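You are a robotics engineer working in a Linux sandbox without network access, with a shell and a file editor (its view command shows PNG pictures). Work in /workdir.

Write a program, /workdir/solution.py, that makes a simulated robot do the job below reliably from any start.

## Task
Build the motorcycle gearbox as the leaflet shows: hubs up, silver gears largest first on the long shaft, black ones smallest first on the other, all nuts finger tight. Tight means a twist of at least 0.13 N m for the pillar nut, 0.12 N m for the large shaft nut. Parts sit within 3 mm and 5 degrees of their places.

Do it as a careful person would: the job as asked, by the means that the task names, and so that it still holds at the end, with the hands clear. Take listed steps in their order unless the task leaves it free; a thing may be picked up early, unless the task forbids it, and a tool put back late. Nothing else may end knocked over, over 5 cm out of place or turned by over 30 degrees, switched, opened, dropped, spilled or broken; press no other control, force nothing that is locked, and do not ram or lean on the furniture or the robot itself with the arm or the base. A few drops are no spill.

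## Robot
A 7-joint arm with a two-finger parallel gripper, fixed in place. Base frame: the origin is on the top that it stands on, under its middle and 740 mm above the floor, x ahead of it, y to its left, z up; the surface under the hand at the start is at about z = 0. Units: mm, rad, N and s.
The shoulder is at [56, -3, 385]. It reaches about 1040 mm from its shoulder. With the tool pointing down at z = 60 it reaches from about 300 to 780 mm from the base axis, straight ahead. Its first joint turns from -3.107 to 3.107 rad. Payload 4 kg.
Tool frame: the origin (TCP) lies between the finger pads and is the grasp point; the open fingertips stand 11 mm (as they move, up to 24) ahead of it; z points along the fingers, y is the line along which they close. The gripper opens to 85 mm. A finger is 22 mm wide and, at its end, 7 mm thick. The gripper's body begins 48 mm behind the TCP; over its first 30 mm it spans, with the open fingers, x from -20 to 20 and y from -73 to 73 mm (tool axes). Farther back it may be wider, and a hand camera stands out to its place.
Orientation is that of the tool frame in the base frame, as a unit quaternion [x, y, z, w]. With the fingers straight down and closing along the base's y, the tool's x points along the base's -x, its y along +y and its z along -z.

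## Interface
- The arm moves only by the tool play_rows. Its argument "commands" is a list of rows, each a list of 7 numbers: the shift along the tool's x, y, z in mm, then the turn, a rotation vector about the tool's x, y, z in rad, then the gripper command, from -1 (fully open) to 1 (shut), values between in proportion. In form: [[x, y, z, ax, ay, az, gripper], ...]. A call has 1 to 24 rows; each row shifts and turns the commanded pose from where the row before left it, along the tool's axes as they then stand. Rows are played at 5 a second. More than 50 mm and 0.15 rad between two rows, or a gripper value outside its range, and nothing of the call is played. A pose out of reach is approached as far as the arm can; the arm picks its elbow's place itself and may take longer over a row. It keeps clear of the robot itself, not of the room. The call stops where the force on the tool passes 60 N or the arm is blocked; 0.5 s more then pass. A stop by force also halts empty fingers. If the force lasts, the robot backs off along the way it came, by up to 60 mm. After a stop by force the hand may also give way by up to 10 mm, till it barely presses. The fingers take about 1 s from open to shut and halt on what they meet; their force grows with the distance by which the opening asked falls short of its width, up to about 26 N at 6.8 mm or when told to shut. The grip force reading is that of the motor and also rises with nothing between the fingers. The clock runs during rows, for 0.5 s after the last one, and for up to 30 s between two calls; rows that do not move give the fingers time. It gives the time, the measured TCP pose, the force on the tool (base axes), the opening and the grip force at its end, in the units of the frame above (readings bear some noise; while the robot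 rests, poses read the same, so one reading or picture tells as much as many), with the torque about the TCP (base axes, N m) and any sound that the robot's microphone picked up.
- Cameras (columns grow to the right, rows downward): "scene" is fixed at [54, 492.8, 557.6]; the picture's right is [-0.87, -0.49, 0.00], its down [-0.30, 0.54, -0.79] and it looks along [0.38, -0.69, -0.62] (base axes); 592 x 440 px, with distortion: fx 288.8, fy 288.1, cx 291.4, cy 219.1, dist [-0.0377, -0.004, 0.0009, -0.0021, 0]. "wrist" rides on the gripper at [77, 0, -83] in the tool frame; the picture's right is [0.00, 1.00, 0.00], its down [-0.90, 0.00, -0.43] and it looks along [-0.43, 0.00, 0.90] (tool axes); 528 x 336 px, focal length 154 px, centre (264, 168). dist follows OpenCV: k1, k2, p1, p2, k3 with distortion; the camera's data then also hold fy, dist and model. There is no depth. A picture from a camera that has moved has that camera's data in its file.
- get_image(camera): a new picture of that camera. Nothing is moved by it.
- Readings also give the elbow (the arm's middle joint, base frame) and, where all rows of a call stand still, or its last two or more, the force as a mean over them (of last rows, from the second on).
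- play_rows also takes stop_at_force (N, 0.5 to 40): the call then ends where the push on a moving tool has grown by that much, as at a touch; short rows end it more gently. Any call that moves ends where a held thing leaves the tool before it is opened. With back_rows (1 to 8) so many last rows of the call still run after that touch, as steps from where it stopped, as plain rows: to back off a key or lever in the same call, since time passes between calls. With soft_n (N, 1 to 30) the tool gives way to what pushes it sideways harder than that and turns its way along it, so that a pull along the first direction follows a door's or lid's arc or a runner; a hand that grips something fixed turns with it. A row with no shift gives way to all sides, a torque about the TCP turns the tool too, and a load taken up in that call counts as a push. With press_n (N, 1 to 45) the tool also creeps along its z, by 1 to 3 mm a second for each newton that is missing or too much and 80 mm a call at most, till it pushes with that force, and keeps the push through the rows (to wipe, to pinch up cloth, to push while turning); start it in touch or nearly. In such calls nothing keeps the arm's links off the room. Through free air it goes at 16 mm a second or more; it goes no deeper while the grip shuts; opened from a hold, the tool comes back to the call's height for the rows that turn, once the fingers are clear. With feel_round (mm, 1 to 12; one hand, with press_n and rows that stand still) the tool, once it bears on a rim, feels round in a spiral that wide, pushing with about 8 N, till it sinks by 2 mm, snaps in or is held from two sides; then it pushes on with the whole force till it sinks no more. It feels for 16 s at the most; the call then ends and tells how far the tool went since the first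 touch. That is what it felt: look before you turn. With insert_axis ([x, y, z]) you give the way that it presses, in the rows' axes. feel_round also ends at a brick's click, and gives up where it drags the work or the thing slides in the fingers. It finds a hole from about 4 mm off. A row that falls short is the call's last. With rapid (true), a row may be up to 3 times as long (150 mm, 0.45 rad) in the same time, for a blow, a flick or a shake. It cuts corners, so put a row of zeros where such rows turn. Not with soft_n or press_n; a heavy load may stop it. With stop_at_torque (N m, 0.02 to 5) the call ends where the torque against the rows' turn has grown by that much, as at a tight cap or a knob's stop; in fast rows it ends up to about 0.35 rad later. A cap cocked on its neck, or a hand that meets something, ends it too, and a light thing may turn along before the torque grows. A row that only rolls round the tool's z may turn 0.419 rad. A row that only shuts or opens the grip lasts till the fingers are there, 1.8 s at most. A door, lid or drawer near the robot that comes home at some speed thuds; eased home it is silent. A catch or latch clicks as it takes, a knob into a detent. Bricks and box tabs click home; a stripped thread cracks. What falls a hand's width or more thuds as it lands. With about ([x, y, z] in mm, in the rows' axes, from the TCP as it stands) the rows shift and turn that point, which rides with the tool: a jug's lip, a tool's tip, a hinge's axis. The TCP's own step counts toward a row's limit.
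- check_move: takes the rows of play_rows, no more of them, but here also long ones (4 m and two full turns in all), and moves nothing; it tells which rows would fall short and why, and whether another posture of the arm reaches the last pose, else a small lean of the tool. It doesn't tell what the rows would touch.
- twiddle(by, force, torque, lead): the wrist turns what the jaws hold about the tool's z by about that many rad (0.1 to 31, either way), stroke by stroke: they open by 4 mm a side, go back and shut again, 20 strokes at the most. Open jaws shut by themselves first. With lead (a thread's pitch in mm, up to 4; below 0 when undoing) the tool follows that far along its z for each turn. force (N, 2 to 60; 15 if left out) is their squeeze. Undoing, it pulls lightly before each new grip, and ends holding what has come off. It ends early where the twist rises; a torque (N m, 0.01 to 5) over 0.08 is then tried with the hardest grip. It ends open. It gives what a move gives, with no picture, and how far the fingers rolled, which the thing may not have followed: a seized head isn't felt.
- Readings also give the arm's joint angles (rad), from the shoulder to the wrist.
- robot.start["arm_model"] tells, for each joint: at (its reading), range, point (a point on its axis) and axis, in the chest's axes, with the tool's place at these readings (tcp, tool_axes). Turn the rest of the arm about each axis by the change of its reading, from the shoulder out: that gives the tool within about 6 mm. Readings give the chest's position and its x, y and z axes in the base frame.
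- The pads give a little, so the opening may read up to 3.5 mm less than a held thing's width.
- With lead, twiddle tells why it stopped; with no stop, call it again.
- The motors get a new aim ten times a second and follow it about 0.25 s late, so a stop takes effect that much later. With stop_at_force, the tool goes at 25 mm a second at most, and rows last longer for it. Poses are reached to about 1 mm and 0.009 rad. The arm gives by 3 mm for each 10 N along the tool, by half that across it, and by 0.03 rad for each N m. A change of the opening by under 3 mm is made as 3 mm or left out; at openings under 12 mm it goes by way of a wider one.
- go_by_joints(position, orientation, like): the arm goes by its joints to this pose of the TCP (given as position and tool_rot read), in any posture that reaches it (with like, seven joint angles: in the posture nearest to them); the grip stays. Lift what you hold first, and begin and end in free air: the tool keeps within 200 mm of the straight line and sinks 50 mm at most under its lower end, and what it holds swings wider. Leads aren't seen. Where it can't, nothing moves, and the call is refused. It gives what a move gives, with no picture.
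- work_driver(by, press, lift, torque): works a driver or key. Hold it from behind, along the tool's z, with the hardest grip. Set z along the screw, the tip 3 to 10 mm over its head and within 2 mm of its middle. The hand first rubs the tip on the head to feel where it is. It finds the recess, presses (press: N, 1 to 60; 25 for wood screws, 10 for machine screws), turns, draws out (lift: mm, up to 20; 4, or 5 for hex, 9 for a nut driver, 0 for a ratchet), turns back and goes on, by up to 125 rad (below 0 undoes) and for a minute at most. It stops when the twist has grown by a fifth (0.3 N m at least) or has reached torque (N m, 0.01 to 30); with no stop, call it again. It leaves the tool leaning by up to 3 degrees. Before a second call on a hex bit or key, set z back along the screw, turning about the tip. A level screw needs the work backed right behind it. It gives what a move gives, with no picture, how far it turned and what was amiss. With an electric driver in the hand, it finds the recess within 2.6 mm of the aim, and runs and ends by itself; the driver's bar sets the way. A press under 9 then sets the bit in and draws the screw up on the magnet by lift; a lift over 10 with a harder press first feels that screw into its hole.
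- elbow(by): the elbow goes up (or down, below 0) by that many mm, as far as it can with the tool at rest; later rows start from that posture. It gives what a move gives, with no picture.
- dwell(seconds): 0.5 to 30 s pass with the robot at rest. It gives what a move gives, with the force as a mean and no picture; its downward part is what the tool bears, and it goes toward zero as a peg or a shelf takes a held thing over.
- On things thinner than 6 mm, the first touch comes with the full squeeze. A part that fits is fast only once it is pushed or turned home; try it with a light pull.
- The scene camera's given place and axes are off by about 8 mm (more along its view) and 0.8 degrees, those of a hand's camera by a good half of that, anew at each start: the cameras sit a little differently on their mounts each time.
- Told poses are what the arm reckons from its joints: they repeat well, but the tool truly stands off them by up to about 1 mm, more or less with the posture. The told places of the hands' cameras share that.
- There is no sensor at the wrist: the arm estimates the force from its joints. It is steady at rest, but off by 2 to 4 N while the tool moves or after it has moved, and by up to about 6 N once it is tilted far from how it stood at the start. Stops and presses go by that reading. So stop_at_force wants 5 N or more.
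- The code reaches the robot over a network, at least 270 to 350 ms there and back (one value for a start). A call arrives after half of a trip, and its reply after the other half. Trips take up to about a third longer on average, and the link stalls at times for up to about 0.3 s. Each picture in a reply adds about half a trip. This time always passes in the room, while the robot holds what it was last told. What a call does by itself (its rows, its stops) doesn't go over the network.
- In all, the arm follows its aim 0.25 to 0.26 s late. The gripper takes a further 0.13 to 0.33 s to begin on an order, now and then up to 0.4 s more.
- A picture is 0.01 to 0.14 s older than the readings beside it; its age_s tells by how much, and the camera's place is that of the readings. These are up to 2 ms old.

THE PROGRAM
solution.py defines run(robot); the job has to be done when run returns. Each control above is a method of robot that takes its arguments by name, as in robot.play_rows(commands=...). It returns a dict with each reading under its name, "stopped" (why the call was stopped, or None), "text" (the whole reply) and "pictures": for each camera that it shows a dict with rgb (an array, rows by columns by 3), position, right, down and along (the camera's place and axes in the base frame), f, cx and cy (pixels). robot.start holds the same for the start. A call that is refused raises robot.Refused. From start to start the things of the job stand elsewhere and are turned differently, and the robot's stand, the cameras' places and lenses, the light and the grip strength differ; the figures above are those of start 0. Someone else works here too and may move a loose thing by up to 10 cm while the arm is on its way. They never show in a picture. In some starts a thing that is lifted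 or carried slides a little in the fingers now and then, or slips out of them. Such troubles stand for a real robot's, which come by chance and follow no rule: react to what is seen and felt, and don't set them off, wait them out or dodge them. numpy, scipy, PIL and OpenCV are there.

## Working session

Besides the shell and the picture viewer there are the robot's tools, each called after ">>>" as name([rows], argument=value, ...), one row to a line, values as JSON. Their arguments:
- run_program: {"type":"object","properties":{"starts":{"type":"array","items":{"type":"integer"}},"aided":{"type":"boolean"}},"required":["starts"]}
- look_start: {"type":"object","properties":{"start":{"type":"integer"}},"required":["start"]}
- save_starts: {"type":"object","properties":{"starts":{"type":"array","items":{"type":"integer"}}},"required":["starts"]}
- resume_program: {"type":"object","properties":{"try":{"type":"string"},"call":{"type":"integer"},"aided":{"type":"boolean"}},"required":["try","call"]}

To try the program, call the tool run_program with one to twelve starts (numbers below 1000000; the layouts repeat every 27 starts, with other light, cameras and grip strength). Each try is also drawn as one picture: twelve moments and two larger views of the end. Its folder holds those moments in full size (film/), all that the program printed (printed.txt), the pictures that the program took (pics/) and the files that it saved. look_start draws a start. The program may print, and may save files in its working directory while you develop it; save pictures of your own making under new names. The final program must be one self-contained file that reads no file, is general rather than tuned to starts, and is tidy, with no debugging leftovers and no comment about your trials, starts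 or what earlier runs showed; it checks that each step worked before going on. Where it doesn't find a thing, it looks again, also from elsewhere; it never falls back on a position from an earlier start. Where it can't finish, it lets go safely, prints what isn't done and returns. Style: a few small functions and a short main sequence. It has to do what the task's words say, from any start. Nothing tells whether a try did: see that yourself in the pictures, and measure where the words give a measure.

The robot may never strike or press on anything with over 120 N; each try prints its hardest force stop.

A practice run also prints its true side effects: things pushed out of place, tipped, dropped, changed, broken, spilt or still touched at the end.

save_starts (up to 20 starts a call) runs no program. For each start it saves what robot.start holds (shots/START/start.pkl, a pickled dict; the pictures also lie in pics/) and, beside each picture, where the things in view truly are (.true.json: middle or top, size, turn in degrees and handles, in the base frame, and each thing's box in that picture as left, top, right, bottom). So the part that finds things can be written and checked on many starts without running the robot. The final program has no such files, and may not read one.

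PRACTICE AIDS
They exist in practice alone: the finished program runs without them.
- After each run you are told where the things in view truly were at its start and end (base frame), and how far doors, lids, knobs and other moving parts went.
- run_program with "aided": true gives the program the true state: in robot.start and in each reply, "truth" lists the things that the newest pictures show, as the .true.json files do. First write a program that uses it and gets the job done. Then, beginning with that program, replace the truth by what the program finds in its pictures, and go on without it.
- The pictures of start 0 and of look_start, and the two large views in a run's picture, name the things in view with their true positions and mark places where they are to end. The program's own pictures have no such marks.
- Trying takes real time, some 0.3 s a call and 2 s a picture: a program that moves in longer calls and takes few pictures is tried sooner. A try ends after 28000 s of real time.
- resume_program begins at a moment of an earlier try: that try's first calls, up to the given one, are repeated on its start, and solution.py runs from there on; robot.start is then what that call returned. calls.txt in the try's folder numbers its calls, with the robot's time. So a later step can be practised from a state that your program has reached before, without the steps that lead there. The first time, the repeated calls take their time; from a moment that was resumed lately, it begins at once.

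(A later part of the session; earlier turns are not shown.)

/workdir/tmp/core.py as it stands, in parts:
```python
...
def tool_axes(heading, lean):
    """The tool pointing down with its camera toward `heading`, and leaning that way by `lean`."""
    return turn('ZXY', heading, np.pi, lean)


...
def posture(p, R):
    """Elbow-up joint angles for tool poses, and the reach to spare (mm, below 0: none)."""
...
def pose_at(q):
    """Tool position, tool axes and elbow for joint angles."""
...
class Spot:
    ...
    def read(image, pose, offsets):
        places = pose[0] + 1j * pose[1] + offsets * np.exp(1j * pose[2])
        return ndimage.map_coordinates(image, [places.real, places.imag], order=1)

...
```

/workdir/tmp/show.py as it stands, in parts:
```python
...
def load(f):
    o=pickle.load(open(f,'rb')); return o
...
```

```bash
cd /workdir/runs; sed -n '/take <large black gear \[ 733/,$p' 022_start151/log.txt | cut -c1-230 | head -90
```

```text
  take <large black gear [ 733.4 -171.9    0. ] y-84 s37 n2> large black gear (gap 33.2 h-9 l0 z0.0) [call 181 t=450 pic 40]
   . 182 1r  p=[ 661.1 -150.4  126. ] F=[ 0.2  2.1 -0.2] Mz=0.06 w=38.1 q3=0.0 
   travel [ 733.4 -171.9  124.8] h-9l0 [call 182 t=453 pic 40]
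   . 185 2r  p=[ 731.5 -170.    75.4] F=[-1.1  1.8 -1.2] Mz=0.11 w=38.1 q3=-0.0 
   . 186 2r {'stop_at_force': 7} p=[ 732.6 -170.4   39.5] F=[-1.8  2.2  4.9] Mz=0.25 w=40.0 q3=-0.0 
   TROUBLE the fingers met something on their way to the large black gear
 withdraw  [call 186 t=460 pic 41]
  . 187 4r  p=[ 730.6 -171.3  113.6] F=[-0.7  1.9  0. ] Mz=-0.13 w=38.1 q3=-0.0 stopped in row 3: the held thing left the tool; the commanded pose is now the measured one
 fit large black gear@-21 [call 187 t=461 pic 41]
   look_at [ 731.1 -170.5    0. ] 209.00 0 [call 187 t=461 pic 41]
    travel [ 656.5 -151.5  126. ] h-14l0 [call 187 t=461 pic 41]
  find -> <large black gear [ 733.3 -171.3    0. ] y-13 s99 n4>
  plan -> (gap 33.5 h-13 l0 z0.0) (gap 6.5 h345 l0 z59.0)
  take <large black gear [ 733.3 -171.3    0. ] y-13 s99 n4> large black gear (gap 33.5 h-13 l0 z0.0) [call 189 t=464 pic 42]
   . 190 1r  p=[ 656.7 -152.   126. ] F=[0.2 1.8 0.1] Mz=-0.04 w=38.1 q3=0.0 
   travel [ 733.3 -171.3  124.8] h-13l-0 [call 190 t=466 pic 42]
   . 193 2r  p=[ 731.3 -170.7   74.9] F=[ 0.   2.6 -0.8] Mz=-0.03 w=38.1 q3=0.0 
   . 194 2r {'stop_at_force': 7} p=[ 732.  -171.2   40.2] F=[-0.3  1.4  2. ] Mz=0.18 w=38.1 q3=0.0 stopped in row 2: the force on the tool changed by as much as was asked; the commanded pose now lies on the row's line, as far alon
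   TROUBLE the fingers met something on their way to the large black gear
 withdraw  [call 194 t=474 pic 43]
  . 195 4r  p=[ 730.5 -170.6  195. ] F=[-0.5  2.1 -1.1] Mz=0.04 w=38.1 q3=0.0 
 fit large black gear@-21 [call 195 t=475 pic 43]
   look_at [ 731.4 -171.     0. ] 209.00 0 [call 195 t=475 pic 43]
    travel [ 656.8 -152.   126. ] h-14l-0 [call 195 t=475 pic 43]
  find -> <large black gear [ 733.9 -171.6    0. ] y60 s175 n6>
  plan -> (gap 32.8 h345 l0 z0.0) (gap 6.5 h345 l0 z59.0)
  take <large black gear [ 733.9 -171.6    0. ] y60 s175 n6> large black gear (gap 32.8 h345 l0 z0.0) [call 197 t=478 pic 44]
   . 198 1r  p=[ 656.8 -152.1  125.8] F=[-0.5  2.5  0.2] Mz=0.08 w=38.1 q3=0.0 
   travel [ 733.9 -171.6  124.8] h-15l0 [call 198 t=480 pic 44]
   . 201 2r  p=[ 732.1 -170.9   74.6] F=[-1.1  1.1 -1.2] Mz=0.1 w=38.1 q3=0.0 
   . 202 2r {'stop_at_force': 7} p=[ 732.4 -171.    40.3] F=[-0.4  2.7  0.8] Mz=0.14 w=38.1 q3=0.0 stopped in row 2: the force on the tool changed by as much as was asked; the commanded pose now lies on the row's line, as far alon
   TROUBLE the fingers met something on their way to the large black gear
 withdraw  [call 202 t=488 pic 45]
  . 203 4r  p=[ 731.1 -170.5  195.1] F=[ 0.   1.5 -1.4] Mz=0.19 w=38.1 q3=0.0 
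 fit large black gear@-21 [call 203 t=489 pic 45]
   look_at [ 732.4 -171.     0. ] 209.00 0 [call 203 t=489 pic 45]
    travel [ 657.7 -152.   126. ] h-14l0 [call 203 t=489 pic 45]
  find -> <large black gear [ 734.2 -171.4    0. ] y-85 s239 n8>
  plan -> (gap 32.6 h-10 l0 z0.0) (gap 6.5 h345 l0 z59.0)
  take <large black gear [ 734.2 -171.4    0. ] y-85 s239 n8> large black gear (gap 32.6 h-10 l0 z0.0) [call 205 t=492 pic 46]
   . 206 1r  p=[ 657.5 -151.8  126.4] F=[ 0.   0.9 -1.2] Mz=-0.09 w=38.1 q3=0.0 
   travel [ 734.2 -171.4  124.8] h-10l0 [call 206 t=495 pic 46]
   . 209 2r  p=[ 732.8 -171.1   75.4] F=[-0.2  2.1  1.2] Mz=0.12 w=38.1 q3=0.0 
   . 210 2r {'stop_at_force': 7} p=[ 734.1 -171.1   39.8] F=[-1.1  1.3  5.7] Mz=0.34 w=38.8 q3=0.0 
   TROUBLE the fingers met something on their way to the large black gear
 withdraw  [call 210 t=502 pic 47]
  . 211 4r  p=[ 732.9 -170.8  190.3] F=[-0.7  0.4  0.2] Mz=0.05 w=38.1 q3=0.0 
 fit large black gear@-21 [call 211 t=503 pic 47]
   look_at [ 732.6 -171.2    0. ] 209.00 0 [call 211 t=503 pic 47]
    travel [ 657.9 -152.2  126. ] h-14l0 [call 211 t=503 pic 47]
  find -> <large black gear [ 735.2 -171.2    0. ] y27 s314 n10>
  plan -> (gap 31.7 h342 l0 z0.0) (gap 6.5 h345 l0 z59.0)
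  take <large black gear [ 735.2 -171.2    0. ] y27 s314 n10> large black gear (gap 31.7 h342 l0 z0.0) [call 213 t=506 pic 48]
   . 214 1r  p=[ 657.9 -152.   126.4] F=[ 1.   1.  -1.2] Mz=0.17 w=38.1 q3=0.0 
   travel [ 735.2 -171.2  124.8] h-18l0 [call 214 t=508 pic 48]
   . 217 2r  p=[ 734.1 -171.3   76. ] F=[0.3 1.5 0.4] Mz=0.18 w=38.1 q3=0.0 
   . 218 2r {'stop_at_force': 7} p=[ 734.1 -171.1   40.5] F=[-0.2  2.2  1.4] Mz=0.15 w=38.1 q3=0.0 stopped in row 2: the force on the tool changed by as much as was asked; the commanded pose now lies on the row's line, as far alon
   TROUBLE the fingers met something on their way to the large black gear
 withdraw  [call 218 t=516 pic 49]
  . 219 4r  p=[ 733.5 -171.7  195.3] F=[-0.1  1.3 -1.3] Mz=0.12 w=38.1 q3=0.0 
 fit large black gear@-21 [call 219 t=517 pic 49]
   look_at [ 733.5 -171.2    0. ] 209.00 0 [call 219 t=517 pic 49]
    travel [ 658.9 -152.3  126. ] h-14l0 [call 219 t=517 pic 49]
  find -> <large black gear [ 735.4 -171.6    0. ] y26 s380 n12>
  plan -> (gap 31.4 h341 l0 z0.0) (gap 6.5 h345 l0 z59.0)
  take <large black gear [ 735.4 -171.6    0. ] y26 s380 n12> large black gear (gap 31.4 h341 l0 z0.0) [call 221 t=520 pic 50]
   . 222 1r  p=[ 658.5 -151.8  126.2] F=[0.1 2.  0.3] Mz=0.11 w=38.1 q3=0.0 
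   travel [ 735.4 -171.6  124.8] h-19l0 [call 222 t=522 pic 50]
   . 225 2r  p=[ 734.2 -171.3   74.4] F=[-0.2  1.3 -0.6] Mz=0.11 w=38.1 q3=0.0 
   . 226 2r {'stop_at_force': 7} p=[ 734.5 -171.3   40.3] F=[-0.8  1.7  1.6] Mz=0.07 w=38.1 q3=0.0 stopped in row 2: the force on the tool changed by as much as was asked; the commanded pose now lies on the row's line, as far alon
   TROUBLE the fingers met something on their way to the large black gear
 withdraw  [call 226 t=530 pic 51]
  . 227 4r  p=[ 734.2 -171.   194.5] F=[-0.5  2.6 -0.9] Mz=0.09 w=38.1 q3=0.0 
 fit large black gear@-21 [call 227 t=532 pic 51]
   look_at [ 734.1 -171.2    0. ] 209.00 0 [call 227 t=532 pic 51]
    travel [ 659.5 -152.2  126. ] h-14l0 [call 227 t=532 pic 51]
  find -> <large black gear [ 736.2 -171.5    0. ] y27 s442 n14>
  plan -> (gap 30.7 h342 l0 z0.0) (gap 6.5 h345 l0 z59.0)
  take <large black gear [ 736.2 -171.5    0. ] y27 s442 n14> large black gear (gap 30.7 h342 l0 z0.0) [call 229 t=534 pic 52]
   . 230 1r  p=[ 660.  -152.3  125.8] F=[-0.3  2.4 -0.6] Mz=0.15 w=38.1 q3=-0.0 
   travel [ 736.2 -171.5  124.8] h-18l-0 [call 230 t=536 pic 52]
   . 233 2r  p=[ 734.9 -171.4   74.7] F=[-0.4  1.  -0.6] Mz=0.02 w=38.1 q3=0.0 
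   . 234 1r {'stop_at_force': 7} p=[ 735.4 -171.5   40.3] F=[1.  1.4 0. ] Mz=0.06 w=38.1 q3=0.0 stopped in row 1: the force on the tool changed by as much as was asked; the commanded pose now lies on the row's line, as far along a
   TROUBLE the fingers met something on their way to the large black gear
 withdraw  [call 234 t=544 pic 53]
  . 235 4r  p=[ 734.4 -171.1  194.5] F=[ 0.4  2.2 -0.2] Mz=0.12 w=38.1 q3=0.0 
 . 236 3r  p=[ 734.2 -170.7  279.3] F=[-0.3  0.8 -1.1] Mz=0.11 w=38.1 q3=0.0 
 END cpu 55.945506151
```

```bash
cd /workdir; python - <<'E'
import pickle,numpy as np,cv2
from PIL import Image
P=pickle.load(open('/workdir/runs/022_start151/pics.pkl','rb'))
ims=[]
for i in (39,40,41,42,32,33):
    im=P[i]['rgb'][60:240,174:354].astype('f4'); im=(255*(im/255)**.5).astype('u1')
    im=cv2.resize(im,None,fx=3,fy=3,interpolation=cv2.INTER_CUBIC).copy(); cv2.putText(im,str(i),(5,20),0,.7,(255,255,0),2); ims.append(im)
Image.fromarray(np.vstack([np.hstack(ims[:3]),np.hstack(ims[3:])])).save('tmp/m.png')
E
grep -n "" runs/022_start151/log.txt | sed -n '/take <large black gear \[ 89/,+12p' | cut -c1-200
```

```text
187:  take <large black gear [ 891.5 -485.9    0. ] y-80 s40 n10> large black gear (gap 4.3 h-35 l58 z0.0) [call 156 t=384 pic 33]
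188:   . 157 1r  p=[ 771.3 -415.6  312.8] F=[-0.4  1.4 -0.2] Mz=-0.05 w=38.1 q3=0.0 
189:   travel [ 814.9 -433.2   80.5] h-35l58 [call 157 t=392 pic 33]
190:   . 160 2r  p=[ 849.7 -458.2   53.4] F=[0.7 3.5 1.3] Mz=-0.28 w=37.5 q3=0.1 
191:   . 161 2r {'stop_at_force': 7} p=[ 877.9 -476.9   33. ] F=[ 1.5  2.  -0.9] Mz=-0.18 w=37.5 q3=0.3 
192:   . 162 1r  p=[ 877.6 -477.7   32.7] F=[1.5 1.5 1.9] Mz=-0.18 w=25.7 q3=0.3 
193:   . 163 3r  p=[ 877.8 -477.3  112. ] F=[ 0.9  3.2 -1.2] Mz=-0.16 w=25.7 q3=0.2 
194:  lower large black gear@-21 [-19.   -0.   31.5] (gap 2.1 h270 l58 z59.0) [call 163 t=406 pic 34]
195:   travel [ 569.6 -184.1  197.8] h-90l58 [call 163 t=406 pic 34]
196:    . 164 0r  p=[ 606.3 -174.   131.6] F=[1.1 0.5 0.9] Mz=-0.3 w=0.0 q3=0.2 stopped: the held thing left the tool; the commanded pose is now the measured one
197:    TROUBLE a move was cut short
198: withdraw  [call 164 t=414 pic 34]
199:  . 165 1r  p=[ 606.6 -172.3  130.6] F=[1.2 1.7 1. ] Mz=-0.26 w=28.8 q3=0.2 
```

View /workdir/tmp/m.png

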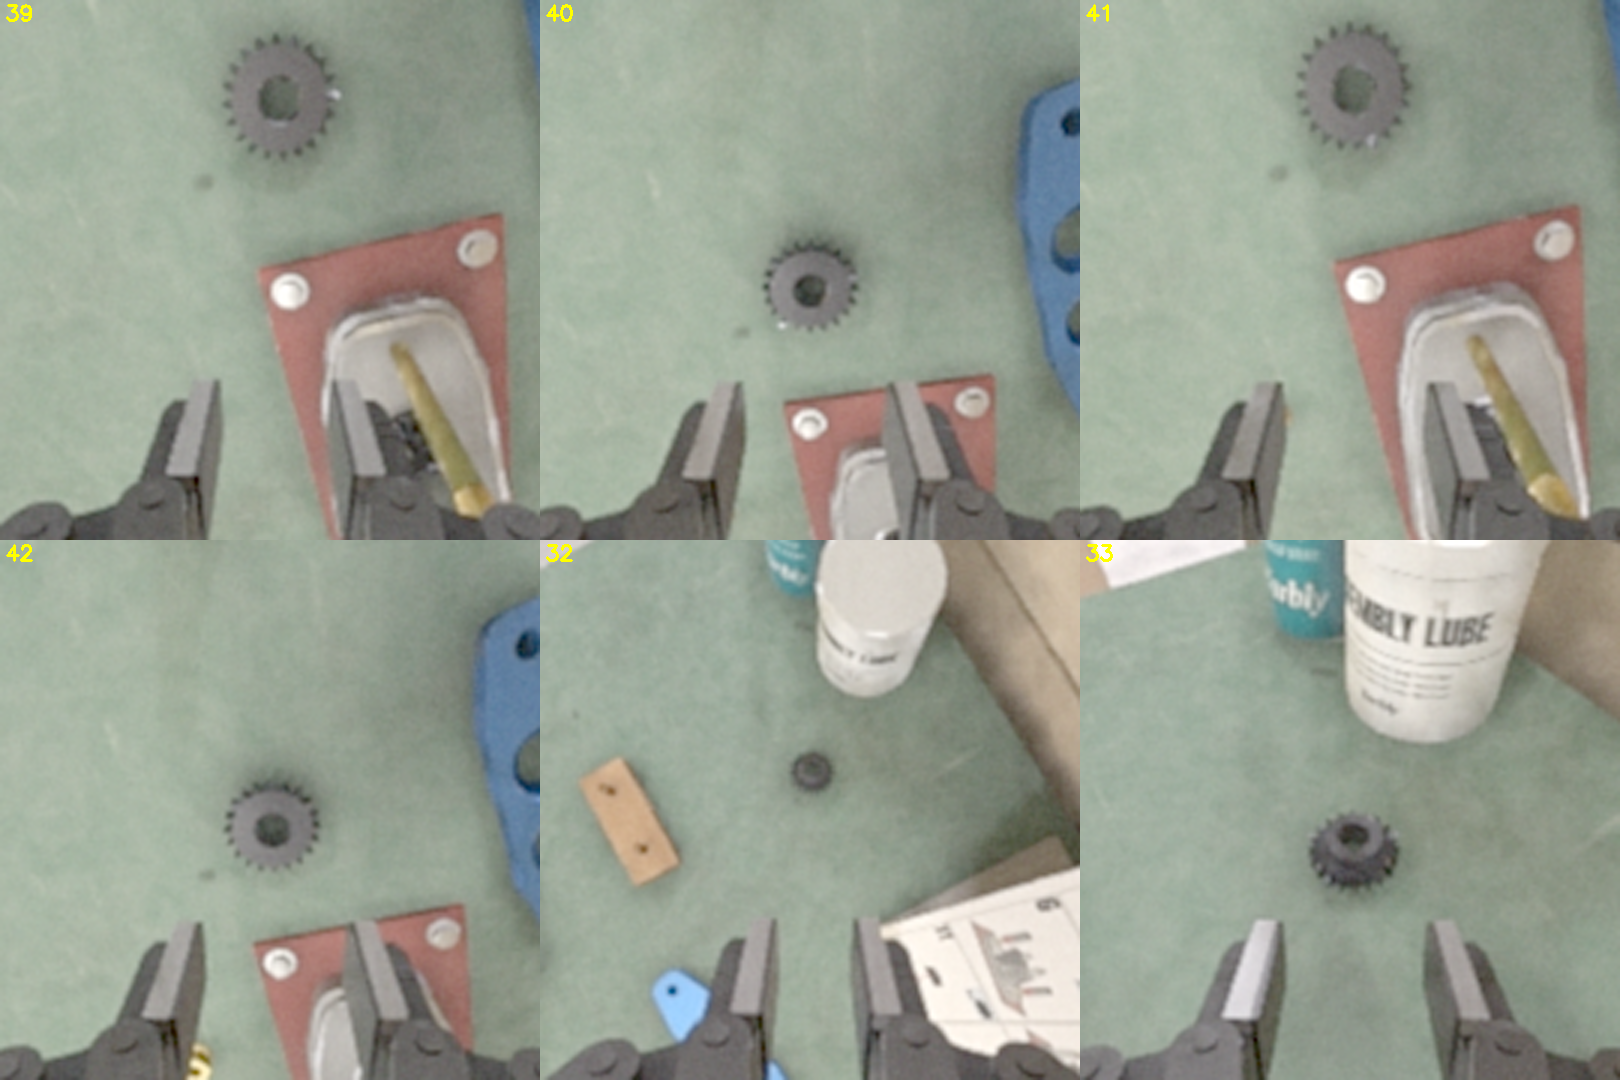

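```bash
cd /workdir; grep PARTS runs/022_start151/log.txt | cut -c1-100; sed -n '160,168p' runs/022_start151/calls.txt | cut -c1-400; python - <<'E'
import sys; sys.path.insert(0,'tmp')
from core import *
np.set_printoptions(precision=2,suppress=True,linewidth=200)
a=posture(np.array([877.8,-477.3,112.]),tool_axes(np.radians(-35),np.radians(58)))[0]
b=posture(np.array([569.6,-184.1,197.8]),tool_axes(np.radians(-90),np.radians(58)))[0]
print(a,b)
print(pose_at(np.linspace(a,b,16))[0])
E
```

```text
 PARTS [ 548.6 -200.7    0. ] 179.98612091396973 [-0.7 -0.   3.1 -3.8 -5.8 -2. ] <largest silver gea
160 399.2 s play_rows
161 401.7 s play_rows
162 403.4 s play_rows
163 405.6 s play_rows
164 414.0 s go_by_joints
165 416.4 s play_rows
166 417.7 s play_rows
167 419.4 s go_by_joints
168 427.4 s go_by_joints
[-0.5   1.44 -0.    0.68  1.43  0.1  -1.49] [ 0.15  0.96  0.    1.61  1.13  1.19 -2.52]
[[ 877.8  -477.3   112.  ]
 [ 873.02 -453.79  107.79]
 [ 865.4  -430.05  104.33]
 [ 854.99 -406.3   101.82]
 [ 841.86 -382.75  100.43]
 [ 826.14 -359.61  100.33]
 [ 807.96 -337.06  101.7 ]
 [ 787.49 -315.3   104.67]
 [ 764.94 -294.49  109.39]
 [ 740.53 -274.78  115.95]
 [ 714.5  -256.28  124.47]
 [ 687.12 -239.08  135.  ]
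 [ 658.65 -223.25  147.59]
 [ 629.39 -208.81  162.26]
 [ 599.61 -195.77  179.01]
 [ 569.6  -184.1   197.8 ]]
```

```bash
cd /workdir/runs; grep PARTS 022_start156/log.txt | cut -c1-100; sed -n '/fit smallest black/,$p' 022_start156/log.txt | grep -v -E "look_at" | cut -c1-210 | tail -120
```

```text
 PARTS [140.6 213.3   0. ] 315.0759928548416 [ -1.1  -5.5  10.    3.3  -0.9 -12.3] <largest silver g
   . 96 1r  p=[229.8  25.   37.2] F=[2.6 0.4 0.7] Mz=0.13 w=25.2 q3=-0.0 
   . 97 3r  p=[229.5  24.7 117.1] F=[ 1.5  1.  -1.6] Mz=-0.02 w=25.2 q3=-0.0 
  lower large silver gear@21 [11.6 -0.  35.4] (gap 3.0 h345 l-22 z55.0) [call 97 t=239 pic 24]
   travel [157.9 197.9 202.2] h-15l-22 [call 97 t=239 pic 24]
   . 100 3r {'stop_at_force': 7} p=[157.5 197.6  92.3] F=[ 2.7 -0.9 -1.2] Mz=0.12 w=25.2 q3=-0.2 
  . 101 1r  p=[157.5 197.6  92.3] F=[ 3.1 -0.3  0.4] Mz=0.08 w=35.5 q3=-0.2 
  press_home large silver gear@21 (gap 3.0 h345 l-22 z55.0) [call 101 t=250 pic 24]
 DONE large silver gear@21 []
 withdraw  [call 101 t=250 pic 24]
  . 102 3r  p=[157.2 197.  195.5] F=[ 1.   0.3 -0.9] Mz=-0.12 w=35.5 q3=-0.0 
 fit small black gear@-21 [call 102 t=252 pic 24]
    travel [104.9 543.4 122. ] h85l0 [call 102 t=252 pic 24]
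  find -> <small black gear [111.1 620.7   0. ] y37 s61 n8>
  plan -> (gap 21.0 h187 l-30 z0.0) (gap 1.9 h420 l-30 z79.0)
  take <small black gear [111.1 620.7   0. ] y37 s61 n8> small black gear (gap 21.0 h187 l-30 z0.0) [call 106 t=259 pic 25]
   . 107 1r  p=[104.8 543.1 121.8] F=[2.9 0.2 1.3] Mz=0.03 w=38.9 q3=-0.0 
   travel [ 60.5 614.4 115. ] h-173l-30 [call 107 t=266 pic 25]
   . 110 2r  p=[ 85.  617.3  72.2] F=[0.3 1.1 0. ] Mz=-0.3 w=38.9 q3=0.0 
   . 111 1r {'stop_at_force': 7} p=[105.2 620.4  37.1] F=[2.  0.8 0.6] Mz=-0.18 w=38.9 q3=0.0 
   . 112 1r  p=[105. 620.  37.] F=[2.2 0.7 1.2] Mz=-0.22 w=25.9 q3=0.0 
   . 113 3r  p=[105.3 619.4 117.3] F=[ 0.5  2.3 -0.3] Mz=-0.26 w=25.9 q3=-0.0 
  lower small black gear@-21 [13.4 -0.  35.1] (gap 1.9 h420 l-30 z79.0) [call 113 t=279 pic 26]
   travel [128.7 233.3 202.1] h60l-30 [call 113 t=279 pic 26]
   . 116 3r {'stop_at_force': 7} p=[129.  232.7 136.4] F=[2.4 1.5 1. ] Mz=-0.01 w=25.2 q3=-0.0 stopped in row 3: the force on the tool changed by as much as was asked; the commanded pose now lies on the row's l
   . 117 1r  p=[129.  232.8 136.3] F=[ 3.1 -0.5  4.2] Mz=-0.02 w=25.2 q3=-0.0 
   . 118 2r  p=[127.5 233.4 134.9] F=[ 3.6 -3.5  1.7] Mz=-0.25 w=25.2 q3=-0.1 
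   . 119 4r  p=[131.3 232.6 134.7] F=[ 4.8 -2.1  0.8] Mz=0.11 w=25.9 q3=-0.0 
   . 120 2r  p=[129.6 233.7 134.6] F=[ 3.7 -0.5  0.7] Mz=-0.04 w=25.7 q3=-0.0 
   . 121 1r {'stop_at_force': 7} p=[129.8 233.2 125. ] F=[ 4.5  0.1 -5.4] Mz=-0.06 w=25.7 q3=-0.0 stopped in row 1: the force on the tool changed by as much as was asked; the commanded pose now lies on the row'
   . 122 1r  p=[129.8 233.2 125. ] F=[ 4.4  0.9 -1.3] Mz=-0.05 w=25.7 q3=-0.0 
   . 123 2r  p=[128.1 233.8 124.4] F=[3.3 0.7 0. ] Mz=-0.2 w=25.7 q3=-0.1 
   . 124 4r  p=[130.7 232.  124.7] F=[ 2.8  1.3 -2.2] Mz=-0.07 w=25.2 q3=-0.0 
   . 125 2r  p=[128.8 232.6 124.6] F=[ 3.5 -1.1 -0.3] Mz=-0.32 w=25.2 q3=-0.1 
   . 126 1r {'stop_at_force': 7} p=[129.2 232.5 123.2] F=[ 2.4  0.9 -6.3] Mz=-0.12 w=25.2 q3=-0.1 stopped in row 1: the force on the tool changed by as much as was asked; the commanded pose now lies on the row'
   . 127 1r  p=[129.  232.6 123.2] F=[ 3.  -0.4 -0.8] Mz=-0.16 w=25.2 q3=-0.1 
   . 128 2r  p=[127.6 233.1 122.6] F=[ 3.5 -2.   0.7] Mz=-0.13 w=25.2 q3=-0.1 
   . 129 4r  p=[130.8 232.3 122.4] F=[ 3.3  0.6 -0.8] Mz=0.1 w=25.2 q3=-0.0 
   . 130 2r  p=[129.1 232.9 122.3] F=[ 2.5  0.  -1.7] Mz=-0.25 w=25.2 q3=-0.1 
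   . 131 1r {'stop_at_force': 7} p=[129.2 233.  122.1] F=[ 1.6  0.6 -1.9] Mz=-0.15 w=25.2 q3=-0.1 stopped in row 1: the force on the tool changed by as much as was asked; the commanded pose now lies on the row'
  . 132 1r  p=[128.2 232.8 122.2] F=[ 1.4  1.4 -1.8] Mz=-0.03 w=35.5 q3=-0.1 
  press_home small black gear@-21 (gap 1.9 h420 l-30 z79.0) [call 132 t=311 pic 26]
 DONE small black gear@-21 []
 withdraw  [call 132 t=311 pic 26]
  . 133 2r  p=[128.7 232.3 195.3] F=[ 1.5  1.7 -1.7] Mz=-0.02 w=35.5 q3=-0.1 
 fit small silver gear@21 [call 133 t=312 pic 26]
    travel [316.7  13.5 128. ] h-104l0 [call 133 t=312 pic 26]
  find -> <small silver gear [297.3 -61.6   0. ] y-6 s121 n12>
  plan -> (gap 30.7 h339 l-8 z0.0) (gap 2.3 h465 l-8 z59.0)
  take <small silver gear [297.3 -61.6   0. ] y-6 s121 n12> small silver gear (gap 30.7 h339 l-8 z0.0) [call 137 t=321 pic 27]
   . 138 1r  p=[316.4  13.8 127.9] F=[ 1.4 -0.6  2.5] Mz=0.06 w=38.4 q3=0.0 
   travel [308.6 -66.  125.2] h-21l-8 [call 138 t=324 pic 27]
   . 141 2r  p=[302.1 -63.3  75.3] F=[0.9 0.2 1. ] Mz=0.06 w=38.4 q3=-0.0 
   . 142 2r {'stop_at_force': 7} p=[297.7 -61.4  35.6] F=[-0.2  0.1  0.3] Mz=-0.03 w=38.4 q3=-0.0 
   . 143 1r  p=[297.8 -61.4  35.9] F=[0.  0.  0.5] Mz=-0.03 w=25.7 q3=-0.0 
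   . 144 3r  p=[297.1 -61.4 116.5] F=[ 1.8  1.1 -1.4] Mz=-0.02 w=25.7 q3=-0.0 
  lower small silver gear@21 [ 5.4 -0.  35.7] (gap 2.3 h465 l-8 z59.0) [call 144 t=338 pic 28]
   travel [155.6 198.1 201.1] h105l-8 [call 144 t=338 pic 28]
   . 148 3r {'stop_at_force': 7} p=[155.8 197.5 148.1] F=[ 1.1  0.7 -0.9] Mz=-0.12 w=25.2 q3=0.0 stopped in row 2: the force on the tool changed by as much as was asked; the commanded pose now lies on the row's
   . 149 1r  p=[156.1 197.5 146.7] F=[ 2.2 -1.2 -0.3] Mz=-0.19 w=25.2 q3=0.0 
   . 150 2r  p=[156.1 197.5 146.2] F=[ 3.3 -1.8  1. ] Mz=-0.12 w=25.2 q3=0.0 
   . 151 4r  p=[155.7 197.5 145.8] F=[ 3.8 -1.6 -0.1] Mz=-0.11 w=25.2 q3=0.1 
   . 152 2r  p=[155.7 197.4 145.7] F=[ 2.9 -1.1  1.8] Mz=-0.18 w=25.2 q3=0.0 
   . 153 2r {'stop_at_force': 7} p=[155.8 197.7  94.7] F=[0.3 0.1 2.3] Mz=0.07 w=25.2 q3=0.1 stopped in row 2: the force on the tool changed by as much as was asked; the commanded pose now lies on the row's lin
  . 154 1r  p=[155.7 198.7  94.6] F=[1.4 2.  1.4] Mz=-0.02 w=35.5 q3=0.1 
  press_home small silver gear@21 (gap 2.3 h465 l-8 z59.0) [call 154 t=359 pic 28]
   . 155 1r  p=[155.7 198.1 110.3] F=[ 1.7  2.1 -0.1] Mz=-0.16 w=35.5 q3=0.1 
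   . 156 1r  p=[155.8 198.3 110. ] F=[1.5 2.  0.2] Mz=-0.15 w=19.7 q3=0.1 
   . 157 1r {'stop_at_force': 12} p=[156.2 198.  102. ] F=[1.6 1.7 2.5] Mz=-0.04 w=19.7 q3=0.1 stopped in row 1: the force on the tool changed by as much as was asked; the commanded pose now lies on the row's l
 DONE small silver gear@21 []
 withdraw  [call 157 t=364 pic 28]
  . 158 3r  p=[155.5 198.2 195.1] F=[1.2 1.5 0.2] Mz=-0.17 w=19.7 q3=-0.0 
 fit large black gear@-21 [call 158 t=365 pic 28]
    travel [-74.8 341.2 126. ] h148l-0 [call 158 t=365 pic 28]
     refused go_by_joints it found no way there; nothing moved
     . 159 8r  p=[-76.1 341.5 195.3] F=[2.1 1.  0.3] Mz=-0.16 w=19.7 q3=-0.5 
     refused go_by_joints it found no way there; nothing moved
     . 160 2r  p=[-75.6 341.3 126.4] F=[1.2 0.2 0. ] Mz=-0.17 w=19.7 q3=-0.3 
  find -> <large black gear [-139.5  382.7    0. ] y-5 s139 n13>
  plan -> (gap 46.7 h115 l-8 z0.0) (gap 5.8 h450 l-8 z89.0)
  take <large black gear [-139.5  382.7    0. ] y-5 s139 n13> large black gear (gap 46.7 h115 l-8 z0.0) [call 161 t=370 pic 29]
   . 162 1r  p=[-75.4 341.4 126.3] F=[1.6 0.6 0.9] Mz=-0.19 w=37.7 q3=-0.3 
   travel [-144.5  393.8  125.2] h115l-8 [call 162 t=375 pic 29]
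    refused go_by_joints it found no way there; nothing moved
    . 163 5r  p=[-145.   393.2  125. ] F=[0.9 2.1 0.5] Mz=-0.12 w=37.7 q3=-0.2 
   . 165 2r  p=[-142.8  387.2   76. ] F=[1.7 1.3 1.8] Mz=-0.12 w=37.7 q3=-0.2 
   . 166 2r {'stop_at_force': 7} p=[-140.9  381.7   36.7] F=[1.2 0.9 0.3] Mz=-0.03 w=37.7 q3=-0.2 
   . 167 1r  p=[-140.8  381.9   37.1] F=[2.  1.6 0.3] Mz=0.01 w=25.7 q3=-0.2 
   . 168 3r  p=[-140.3  382.2  117.3] F=[ 2.   2.2 -1.1] Mz=-0.21 w=25.7 q3=-0.3 
  lower large black gear@-21 [ 5.4 -0.  35.7] (gap 5.8 h450 l-8 z89.0) [call 168 t=385 pic 30]
   travel [125.7 227.8 201.1] h90l-8 [call 168 t=385 pic 30]
    refused go_by_joints it found no way there; nothing moved
    . 169 9r  p=[125.6 227.7 201.3] F=[1.4 1.6 0.2] Mz=-0.1 w=25.7 q3=-0.2 
   . 170 2r {'stop_at_force': 7} p=[126.  229.  136.6] F=[3.2 1.7 0.3] Mz=-0.11 w=25.2 q3=-0.1 stopped in row 2: the force on the tool changed by as much as was asked; the commanded pose now lies on the row's l
   . 171 1r  p=[126.2 228.8 136.1] F=[4.2 2.6 3.4] Mz=-0.1 w=25.2 q3=-0.1 
   . 172 2r  p=[126.  229.  135.9] F=[4.  1.5 1.6] Mz=-0.07 w=25.2 q3=-0.2 
   . 173 4r  p=[126.5 228.8 135.8] F=[7.1 0.5 5.4] Mz=-0.05 w=25.2 q3=-0.1 
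   . 174 2r  p=[126.2 228.9 135.7] F=[4.  2.  5.7] Mz=-0.07 w=25.2 q3=-0.1 
   . 175 1r {'stop_at_force': 7} p=[126.5 228.6 135.2] F=[4.6 3.6 0.6] Mz=-0.08 w=25.2 q3=-0.1 stopped in row 1: the force on the tool changed by as much as was asked; the commanded pose now lies on the row's l
   . 176 1r  p=[126.5 228.6 135.2] F=[4.2 3.3 5.7] Mz=-0.08 w=25.2 q3=-0.1 
   . 177 2r  p=[126.  228.5 135.3] F=[5.5 1.8 2.3] Mz=-0.22 w=25.2 q3=-0.1 
   . 178 4r  p=[126.9 228.4 135.2] F=[5.4 3.5 4.3] Mz=0.04 w=25.2 q3=-0.1 
   . 179 2r  p=[126.3 228.5 135.2] F=[3.2 1.2 4.1] Mz=-0.16 w=25.2 q3=-0.1 
   . 180 1r {'stop_at_force': 7} p=[126.3 228.6 134.5] F=[ 3.6  1.9 -0.6] Mz=0.01 w=25.2 q3=-0.1 stopped in row 1: the force on the tool changed by as much as was asked; the commanded pose now lies on the row's
   . 181 1r  p=[126.2 228.6 134.5] F=[3.4 1.6 4.5] Mz=0.03 w=25.2 q3=-0.1 
   . 182 2r  p=[126.  228.6 134.6] F=[5.9 2.7 4.6] Mz=-0.03 w=25.2 q3=-0.2 
   . 183 4r  p=[126.7 228.7 134.5] F=[7.1 0.4 4.9] Mz=-0.04 w=25.2 q3=-0.1 
   . 184 2r  p=[126.3 228.6 134.4] F=[4.  1.4 4.6] Mz=-0.16 w=25.2 q3=-0.1 
   . 185 1r {'stop_at_force': 7} p=[126.3 228.6 134.3] F=[1.8 1.4 0.9] Mz=-0.11 w=25.2 q3=-0.1 stopped in row 1: the force on the tool changed by as much as was asked; the commanded pose now lies on the row's l
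  . 186 1r  p=[125.3 228.8 134.3] F=[ 2.1  1.8 -0.3] Mz=-0.06 w=35.5 q3=-0.1 
  press_home large black gear@-21 (gap 5.8 h450 l-8 z89.0) [call 186 t=413 pic 30]
   . 187 1r  p=[125.3 228.2 149.5] F=[ 1.3  2.  -1.2] Mz=-0.19 w=35.5 q3=-0.2 
   . 188 1r  p=[125.3 228.3 149.2] F=[ 1.1  1.9 -1. ] Mz=-0.18 w=19.7 q3=-0.2 
   . 189 2r {'stop_at_force': 12} p=[125.1 229.2 141.5] F=[1.4 1.7 2.2] Mz=-0.06 w=19.7 q3=-0.2 out of reach, approached as far as the arm can: row 1 (row 1: the arm would meet the robot's body; short by 6.0 mm
   . 190 1r  p=[125.2 228.  157. ] F=[ 2.1  0.3 -0.6] Mz=-0.15 w=19.7 q3=-0.2 
   . 191 1r  p=[125.2 228.2 156.7] F=[ 1.9  0.2 -0.4] Mz=-0.13 w=19.7 q3=-0.2 
   . 192 2r {'stop_at_force': 25} p=[124.8 229.5 142. ] F=[-0.2  2.5  4.1] Mz=-0.08 w=16.1 q3=-0.2 stopped in row 1: the force on the tool changed by as much as was asked; the commanded pose now lies on the row
 withdraw  [call 192 t=422 pic 30]
  . 193 2r  p=[125.5 228.6 193.7] F=[2.2 1.7 0.6] Mz=-0.11 w=19.7 q3=-0.3 
 . 194 3r  p=[125.  229.7 279.5] F=[1.3 1.7 0.8] Mz=-0.16 w=19.7 q3=-0.3 
 END cpu 37.997919407
```

```bash
cd /workdir; cat > tmp/stalls.py <<'E'
import sys,re,glob,numpy as np
sys.path.insert(0,'/workdir/tmp')
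from core import tool_axes
for f in sorted(glob.glob(f'/workdir/runs/{sys.argv[1]}*/log.txt')):
    L=open(f).read().split('\n'); print(f.split('/')[-2])
    for i,l in enumerate(L):
        m=re.match(r' +lower (.*?) \[(.*?)\] \(gap (\S+) h(\S+) l(\S+) z(\S+)\)',l)
        if not m: continue
        hold=np.array(m[2].split(),float); R=tool_axes(np.radians(float(m[4])),np.radians(float(m[5]))); out=[];goal=None;ev=0
        for k in L[i+1:]:
            if not k.startswith('   '): break
            t=re.match(r' +travel \[(.*?)\]',k)
            if t: goal=np.array(t[1].split(),float)
            t=re.match(r"   \. \d+ \d+r (\{.*?\})? p=\[(.*?)\] F=\[(.*?)\]",k)
            if t:
                p=np.array(t[2].split(),float); z=(p+R@hold)[2]; d=p-goal
                if t[1] and 'force' in t[1]: out.append(f'v{z:.0f}')
                elif t[1]: out.append(f'feel{z:.0f}({d[0]:.1f},{d[1]:.1f})'); ev=1
                elif out and out[-1]!='t': out.append('t'); ev=1
            if 'TROUBLE' in k: out.append('TROUBLE'); ev=1
        if ev or len(sys.argv)>2: print('   ',m[1],f'h{m[4]} l{m[5]} z{m[6]}',' '.join(out))
E
python tmp/stalls.py 02
```

```text
021_start135
    large black gear@-21 h330 l0 z59.0 v71 t v62 t v61 t v61
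    pillar nut@70 h345 l0 z115.0 v122 feel115(-1.1,-0.5) v115
    pillar nut@70 h345 l0 z115.0 v127 feel125(0.5,-1.6) v125 feel125(-3.9,3.8) v125 feel125(1.4,8.8) v125 TROUBLE
    pillar nut@70 h345 l0 z115.0 v126 feel126(0.1,0.4) v125 feel125(6.8,4.2) v125 feel125(13.4,6.8) v125 TROUBLE
021_start138
    largest silver gear@21 h630 l45 z23.0 v111 t v24
    large black gear@-21 h375 l0 z59.0 v68 t v59
    bearing bridge@0 h360 l0 z96.0 v110 t v96
022_start136
    largest silver gear@21 h360 l0 z61.0 v109 t v62
    large silver gear@21 h360 l0 z65.0 v106 t v65
    small black gear@-21 h405 l-22 z41.0 TROUBLE
022_start139
    largest silver gear@21 h375 l-8 z61.0 v125 t v117 t v61
    large silver gear@21 h375 l-15 z59.0 v125 t v115 t v84 t v59
    small black gear@-21 h405 l-8 z41.0 TROUBLE
    small black gear@-21 h405 l-8 z41.0 v116 feel41(0.1,1.6) v40
    large black gear@-21 h405 l-8 z59.0 v114 feel58(-0.5,1.6) v58
    largest black gear@-21 h360 l0 z80.0 v113 feel77(-0.7,1.0) v79
    bearing bridge@0 h225 l8 z96.0 v102 feel102(-1.2,1.5) v102 feel102(-0.6,2.3) v102 feel102(-0.2,1.2) v102
    pillar nut@70 h555 l8 z115.0 v121 feel114(-0.1,1.0) v114
    pillar nut@-70 h360 l-8 z115.0 v122 feel114(-2.0,1.0) v114
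022_start141
    pillar nut@-70 h405 l0 z115.0 v121 feel114(3.3,1.8) v114
022_start142
    large silver gear@21 h375 l-15 z59.0 v125 t v124 t v98 t v73
    small black gear@-21 h405 l0 z41.0 v115 feel41(-0.4,2.5) v41
    largest black gear@-21 h375 l0 z77.0 v86 t v77
022_start145
    smallest black gear@-21 h405 l0 z41.0 v115 feel35(0.2,-0.4) v40
    largest black gear@-21 h420 l0 z77.0 v87 t v77
022_start147
    smallest black gear@-21 h45 l0 z41.0 v69 t v41
    small black gear@-21 h0 l0 z41.0 v50 t v50 t v41
    pillar sleeve@-70 h0 l52 z20.0 TROUBLE
022_start148
    small black gear@-21 h315 l0 z41.0 v50 t v40
022_start151
    small black gear@-21 h360 l-15 z41.0 v49 t v39
    large black gear@-21 h270 l58 z59.0 TROUBLE
022_start153
    pillar sleeve@-70 h420 l-45 z20.0 v120 feel39(-0.6,0.0) v18
022_start156
    smallest black gear@-21 h450 l-8 z47.0 v91 t v90 t v66 t v58
    small black gear@-21 h420 l-30 z79.0 v99 t v88 t v86 t v85
    small silver gear@21 h465 l-8 z59.0 v112 t v59
    large black gear@-21 h450 l-8 z89.0 v100 t v99 t v98 t v98
022_start157
    smallest black gear@-21 h360 l0 z41.0 v114 feel34(0.3,0.9) v40
    large silver gear@21 h375 l-15 z59.0 v124 t v60
    small black gear@-21 h405 l0 z41.0 v50 t v40
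    small silver gear@21 h360 l0 z62.0 v129 t v63
    large black gear@-21 h390 l-15 z59.0 v83 t v59
    smallest silver gear@21 h345 l0 z77.0 v90 t v77
022_start159
    largest silver gear@21 h420 l-15 z61.0 v124 t v61
    small black gear@-21 h450 l-8 z41.0 v105 t v41
    small silver gear@21 h420 l-15 z59.0 v124 t v59
    large black gear@-21 h450 l-8 z59.0 v114 feel67(-1.4,1.2) v67 t v58
    largest black gear@-21 h420 l-22 z77.0 v115 feel76(-3.6,-4.8) v76
    shaft bearing@-21 h405 l-8 z110.0 v114 feel106(-1.1,0.3) v110
    pillar nut@70 h495 l15 z115.0 v122 feel115(-2.1,1.0) v115
```

```bash
cd /workdir/runs; grep PARTS 022_start157/log.txt | cut -c1-1200; sed -n '/fit pillar sleeve@70/,$p' 022_start157/log.txt | grep -v -E "travel" | cut -c1-160 | head -70
```

```text
 PARTS [316.8 -36.1   0. ] 225.3043224509908 [ 0.8 -0.3  0.8  6.  -2.8 -0.4] <largest silver gear [ 277.7 -457.6    0. ] y-63 s38 n9> <smallest black gear [628.1  46.7   0. ] y-4 s69 n9> <large silver gear [  25.7 -209.4    0. ] y4 s30 n6> <small black gear [325.7 240.    0. ] y33 s38 n9> <small silver gear [  83.6 -420.8    0. ] y-65 s37 n8> <large black gear [712.1  80.5   0. ] y-81 s28 n6> <smallest silver gear [ 225.2 -259.8    0. ] y64 s71 n13> <largest black gear [507.3 107.6   0. ] y-74 s64 n13> <pillar sleeve [393.6 -24.4   0. ] y0 s31 n8> <pillar sleeve [ 601.9 -366.4    0. ] y-42 s8 n1> <bearing bridge [523.6 -36.1   0. ] y42 s79 n12> <shaft bearing [ 302.2 -286.3    0. ] y56 s70 n15> <shaft bearing [ 345.2 -173.8    0. ] y-61 s100 n18> <pillar nut [334.9 115.    0. ] y69 s78 n12> <pillar nut [ 117.3 -263.5    0. ] y-61 s49 n11> <front sprocket [ 173.  -173.4    0. ] y1 s85 n11> <large shaft nut [ 238.  -323.6    0. ] y36 s38 n11>
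 fit pillar sleeve@70 [call 249 t=562 pic 43]
   look_at [550.2   1.1  12. ] 255.50 0 [call 249 t=562 pic 43]
   look_at [393.6 -24.4   0. ] 255.50 0 [call 251 t=564 pic 44]
  find -> <pillar sleeve [395.8 -23.8   0. ] y0 s37 n9>
  plan -> (gap 16.4 h345 l-8 z0.0) (gap 5.0 h375 l-8 z20.0)
  take <pillar sleeve [395.8 -23.8   0. ] y0 s37 n9> pillar sleeve (gap 16.4 h345 l-8 z0.0) [call 253 t=568 pic 45]
   . 254 1r  p=[329.8  18.5 172.4] F=[1.8 0.5 0.1] Mz=-0.19 w=31.1 q3=0.0 
   . 259 2r  p=[400.2 -26.2 122.4] F=[1.5 1.  0.1] Mz=0.07 w=31.1 q3=-0.0 
   . 260 1r {'stop_at_force': 7} p=[395.5 -23.9  82.9] F=[ 0.2  2.3 -0.7] Mz=-0.01 w=31.1 q3=-0.0 
   . 261 1r  p=[395.5 -23.9  83. ] F=[ 0.4  2.2 -0.8] Mz=-0.01 w=18.5 q3=-0.0 
   . 262 3r  p=[395.3 -24.3 163.5] F=[-1.   0.6 -1.4] Mz=-0.35 w=18.5 q3=0.0 
  lower pillar sleeve@70 [11.1 -0.  76.5] (gap 5.0 h375 l-8 z20.0) [call 262 t=585 pic 46]
   . 265 4r {'stop_at_force': 7} p=[267.3 -84.8  96.9] F=[0.7 2.3 6. ] Mz=0.08 w=18.5 q3=0.1 
  . 266 1r  p=[267.2 -84.7  96.8] F=[-1.2  0.1 -0.1] Mz=0.06 w=28.9 q3=0.1 
  press_home pillar sleeve@70 (gap 5.0 h375 l-8 z20.0) [call 266 t=599 pic 46]
   . 267 1r  p=[266.5 -86.  129.8] F=[ 0.   1.5 -1.8] Mz=-0.19 w=28.9 q3=0.0 
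   . 268 1r  p=[266.8 -85.9 129.6] F=[ 0.   1.1 -1.6] Mz=-0.18 w=13.7 q3=0.0 
   . 269 1r {'stop_at_force': 12} p=[267.3 -85.9 121. ] F=[0.2 0.7 1.3] Mz=-0.02 w=13.7 q3=0.1 stopped in row 1: the force on the tool changed by as much as was
 DONE pillar sleeve@70 []
 withdraw  [call 269 t=603 pic 46]
  . 270 2r  p=[267.3 -85.2 194.6] F=[-0.6  0.2 -1.5] Mz=-0.23 w=13.7 q3=-0.0 
 fit pillar sleeve@-70 [call 270 t=604 pic 46]
   look_at [550.2   1.1  12. ] 255.50 0 [call 270 t=604 pic 46]
   look_at [ 449.5 -243.9    0. ] 228.17 0 [call 272 t=607 pic 47]
   look_at [269.  -33.1   0. ] 228.17 1.20 [call 274 t=610 pic 48]
   look_at [ 286.6 -104.3    0. ] 228.17 -1.20 [call 276 t=619 pic 49]
   look_at [ 449.5 -243.9    0. ] 228.17 0.60 [call 278 t=635 pic 50]
   look_at [550.2   1.1  12. ] 255.50 -0.60 [call 281 t=648 pic 51]
   TROUBLE the pillar sleeve is not in sight
 withdraw  [call 283 t=654 pic 52]
  . 284 1r  p=[486.5  44.4 194.9] F=[ 0.4  1.3 -1.4] Mz=-0.28 w=13.7 q3=0.0 
 fit pillar sleeve@-70 [call 284 t=656 pic 52]
   look_at [ 451.2 -243.8    0. ] 228.17 0 [call 284 t=656 pic 52]
   look_at [ 601.9 -366.4    0. ] 228.17 0 [call 286 t=660 pic 53]
   look_at [ 81.9 -93.    0. ] 228.17 1.20 [call 290 t=668 pic 54]
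   look_at [191.4 -60.2   0. ] 228.17 -1.20 [call 293 t=679 pic 55]
   look_at [-102.4   14.4    0. ] 228.17 0.60 [call 296 t=686 pic 56]
   look_at [ 451.2 -243.8    0. ] 228.17 -0.60 [call 300 t=704 pic 57]
   TROUBLE the pillar sleeve is not in sight
 withdraw  [call 304 t=714 pic 58]
 fit pillar sleeve@-70 [call 304 t=714 pic 58]
   look_at [ 420. -176.    0.] 320 0 [call 304 t=714 pic 58]
   look_at [550.2   1.1  12. ] 255.50 0 [call 306 t=718 pic 59]
   look_at [ 451.2 -243.8    0. ] 228.17 0 [call 308 t=722 pic 60]
   look_at [352.7   6.    0. ] 228.17 1.20 [call 310 t=725 pic 61]
   look_at [550.2   1.1  12. ] 255.50 -1.20 [call 312 t=733 pic 62]
   look_at [191.4 -60.2   0. ] 228.17 0.60 [call 314 t=744 pic 63]
   look_at [316. -48.   0.] 320 -0.60 [call 316 t=750 pic 64]
   look_at [324. 200.   0.] 320 -0.60 [call 318 t=756 pic 65]
   look_at [564. 232.   0.] 320 -0.60 [call 320 t=760 pic 66]
   look_at [ 563.7 -161.2    0. ] 228.17 -0.60 [call 322 t=764 pic 67]
   TROUBLE the pillar sleeve is not in sight
 withdraw  [call 324 t=768 pic 68]
 fit pillar sleeve@-70 [call 324 t=768 pic 68]
   look_at [ 516. -104.    0.] 320 0 [call 324 t=768 pic 68]
   look_at [550.2   1.1  12. ] 255.50 0 [call 326 t=772 pic 69]
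   look_at [ 444.6 -249.3    0. ] 228.17 0 [call 328 t=774 pic 70]
   look_at [ 592.5 -145.3    0. ] 228.17 1.20 [call 330 t=778 pic 71]
   look_at [550.2   1.1  12. ] 255.50 -1.20 [call 332 t=781 pic 72]
   look_at [ 554.  -394.3    0. ] 228.17 0.60 [call 334 t=787 pic 73]
   look_at [550.2   1.1  12. ] 255.50 -0.60 [call 339 t=803 pic 74]
   TROUBLE the pillar sleeve is not in sight
 withdraw  [call 344 t=816 pic 75]
  . 345 1r  p=[486.5  44.3 195. ] F=[ 0.8  0.7 -0.8] Mz=-0.19 w=13.7 q3=0.0 
 fit pillar sleeve@-70 [call 345 t=818 pic 75]
   look_at [ 451.2 -243.5    0. ] 228.17 0 [call 345 t=818 pic 75]
   look_at [191.4 -60.2   0. ] 228.17 0 [call 348 t=823 pic 76]
   look_at [ 669.9 -307.5    0. ] 228.17 1.20 [call 350 t=833 pic 77]
   look_at [352.7   6.    0. ] 228.17 -1.20 [call 353 t=850 pic 78]
   look_at [324.  80.   0.] 320 0.60 [call 357 t=864 pic 79]
```

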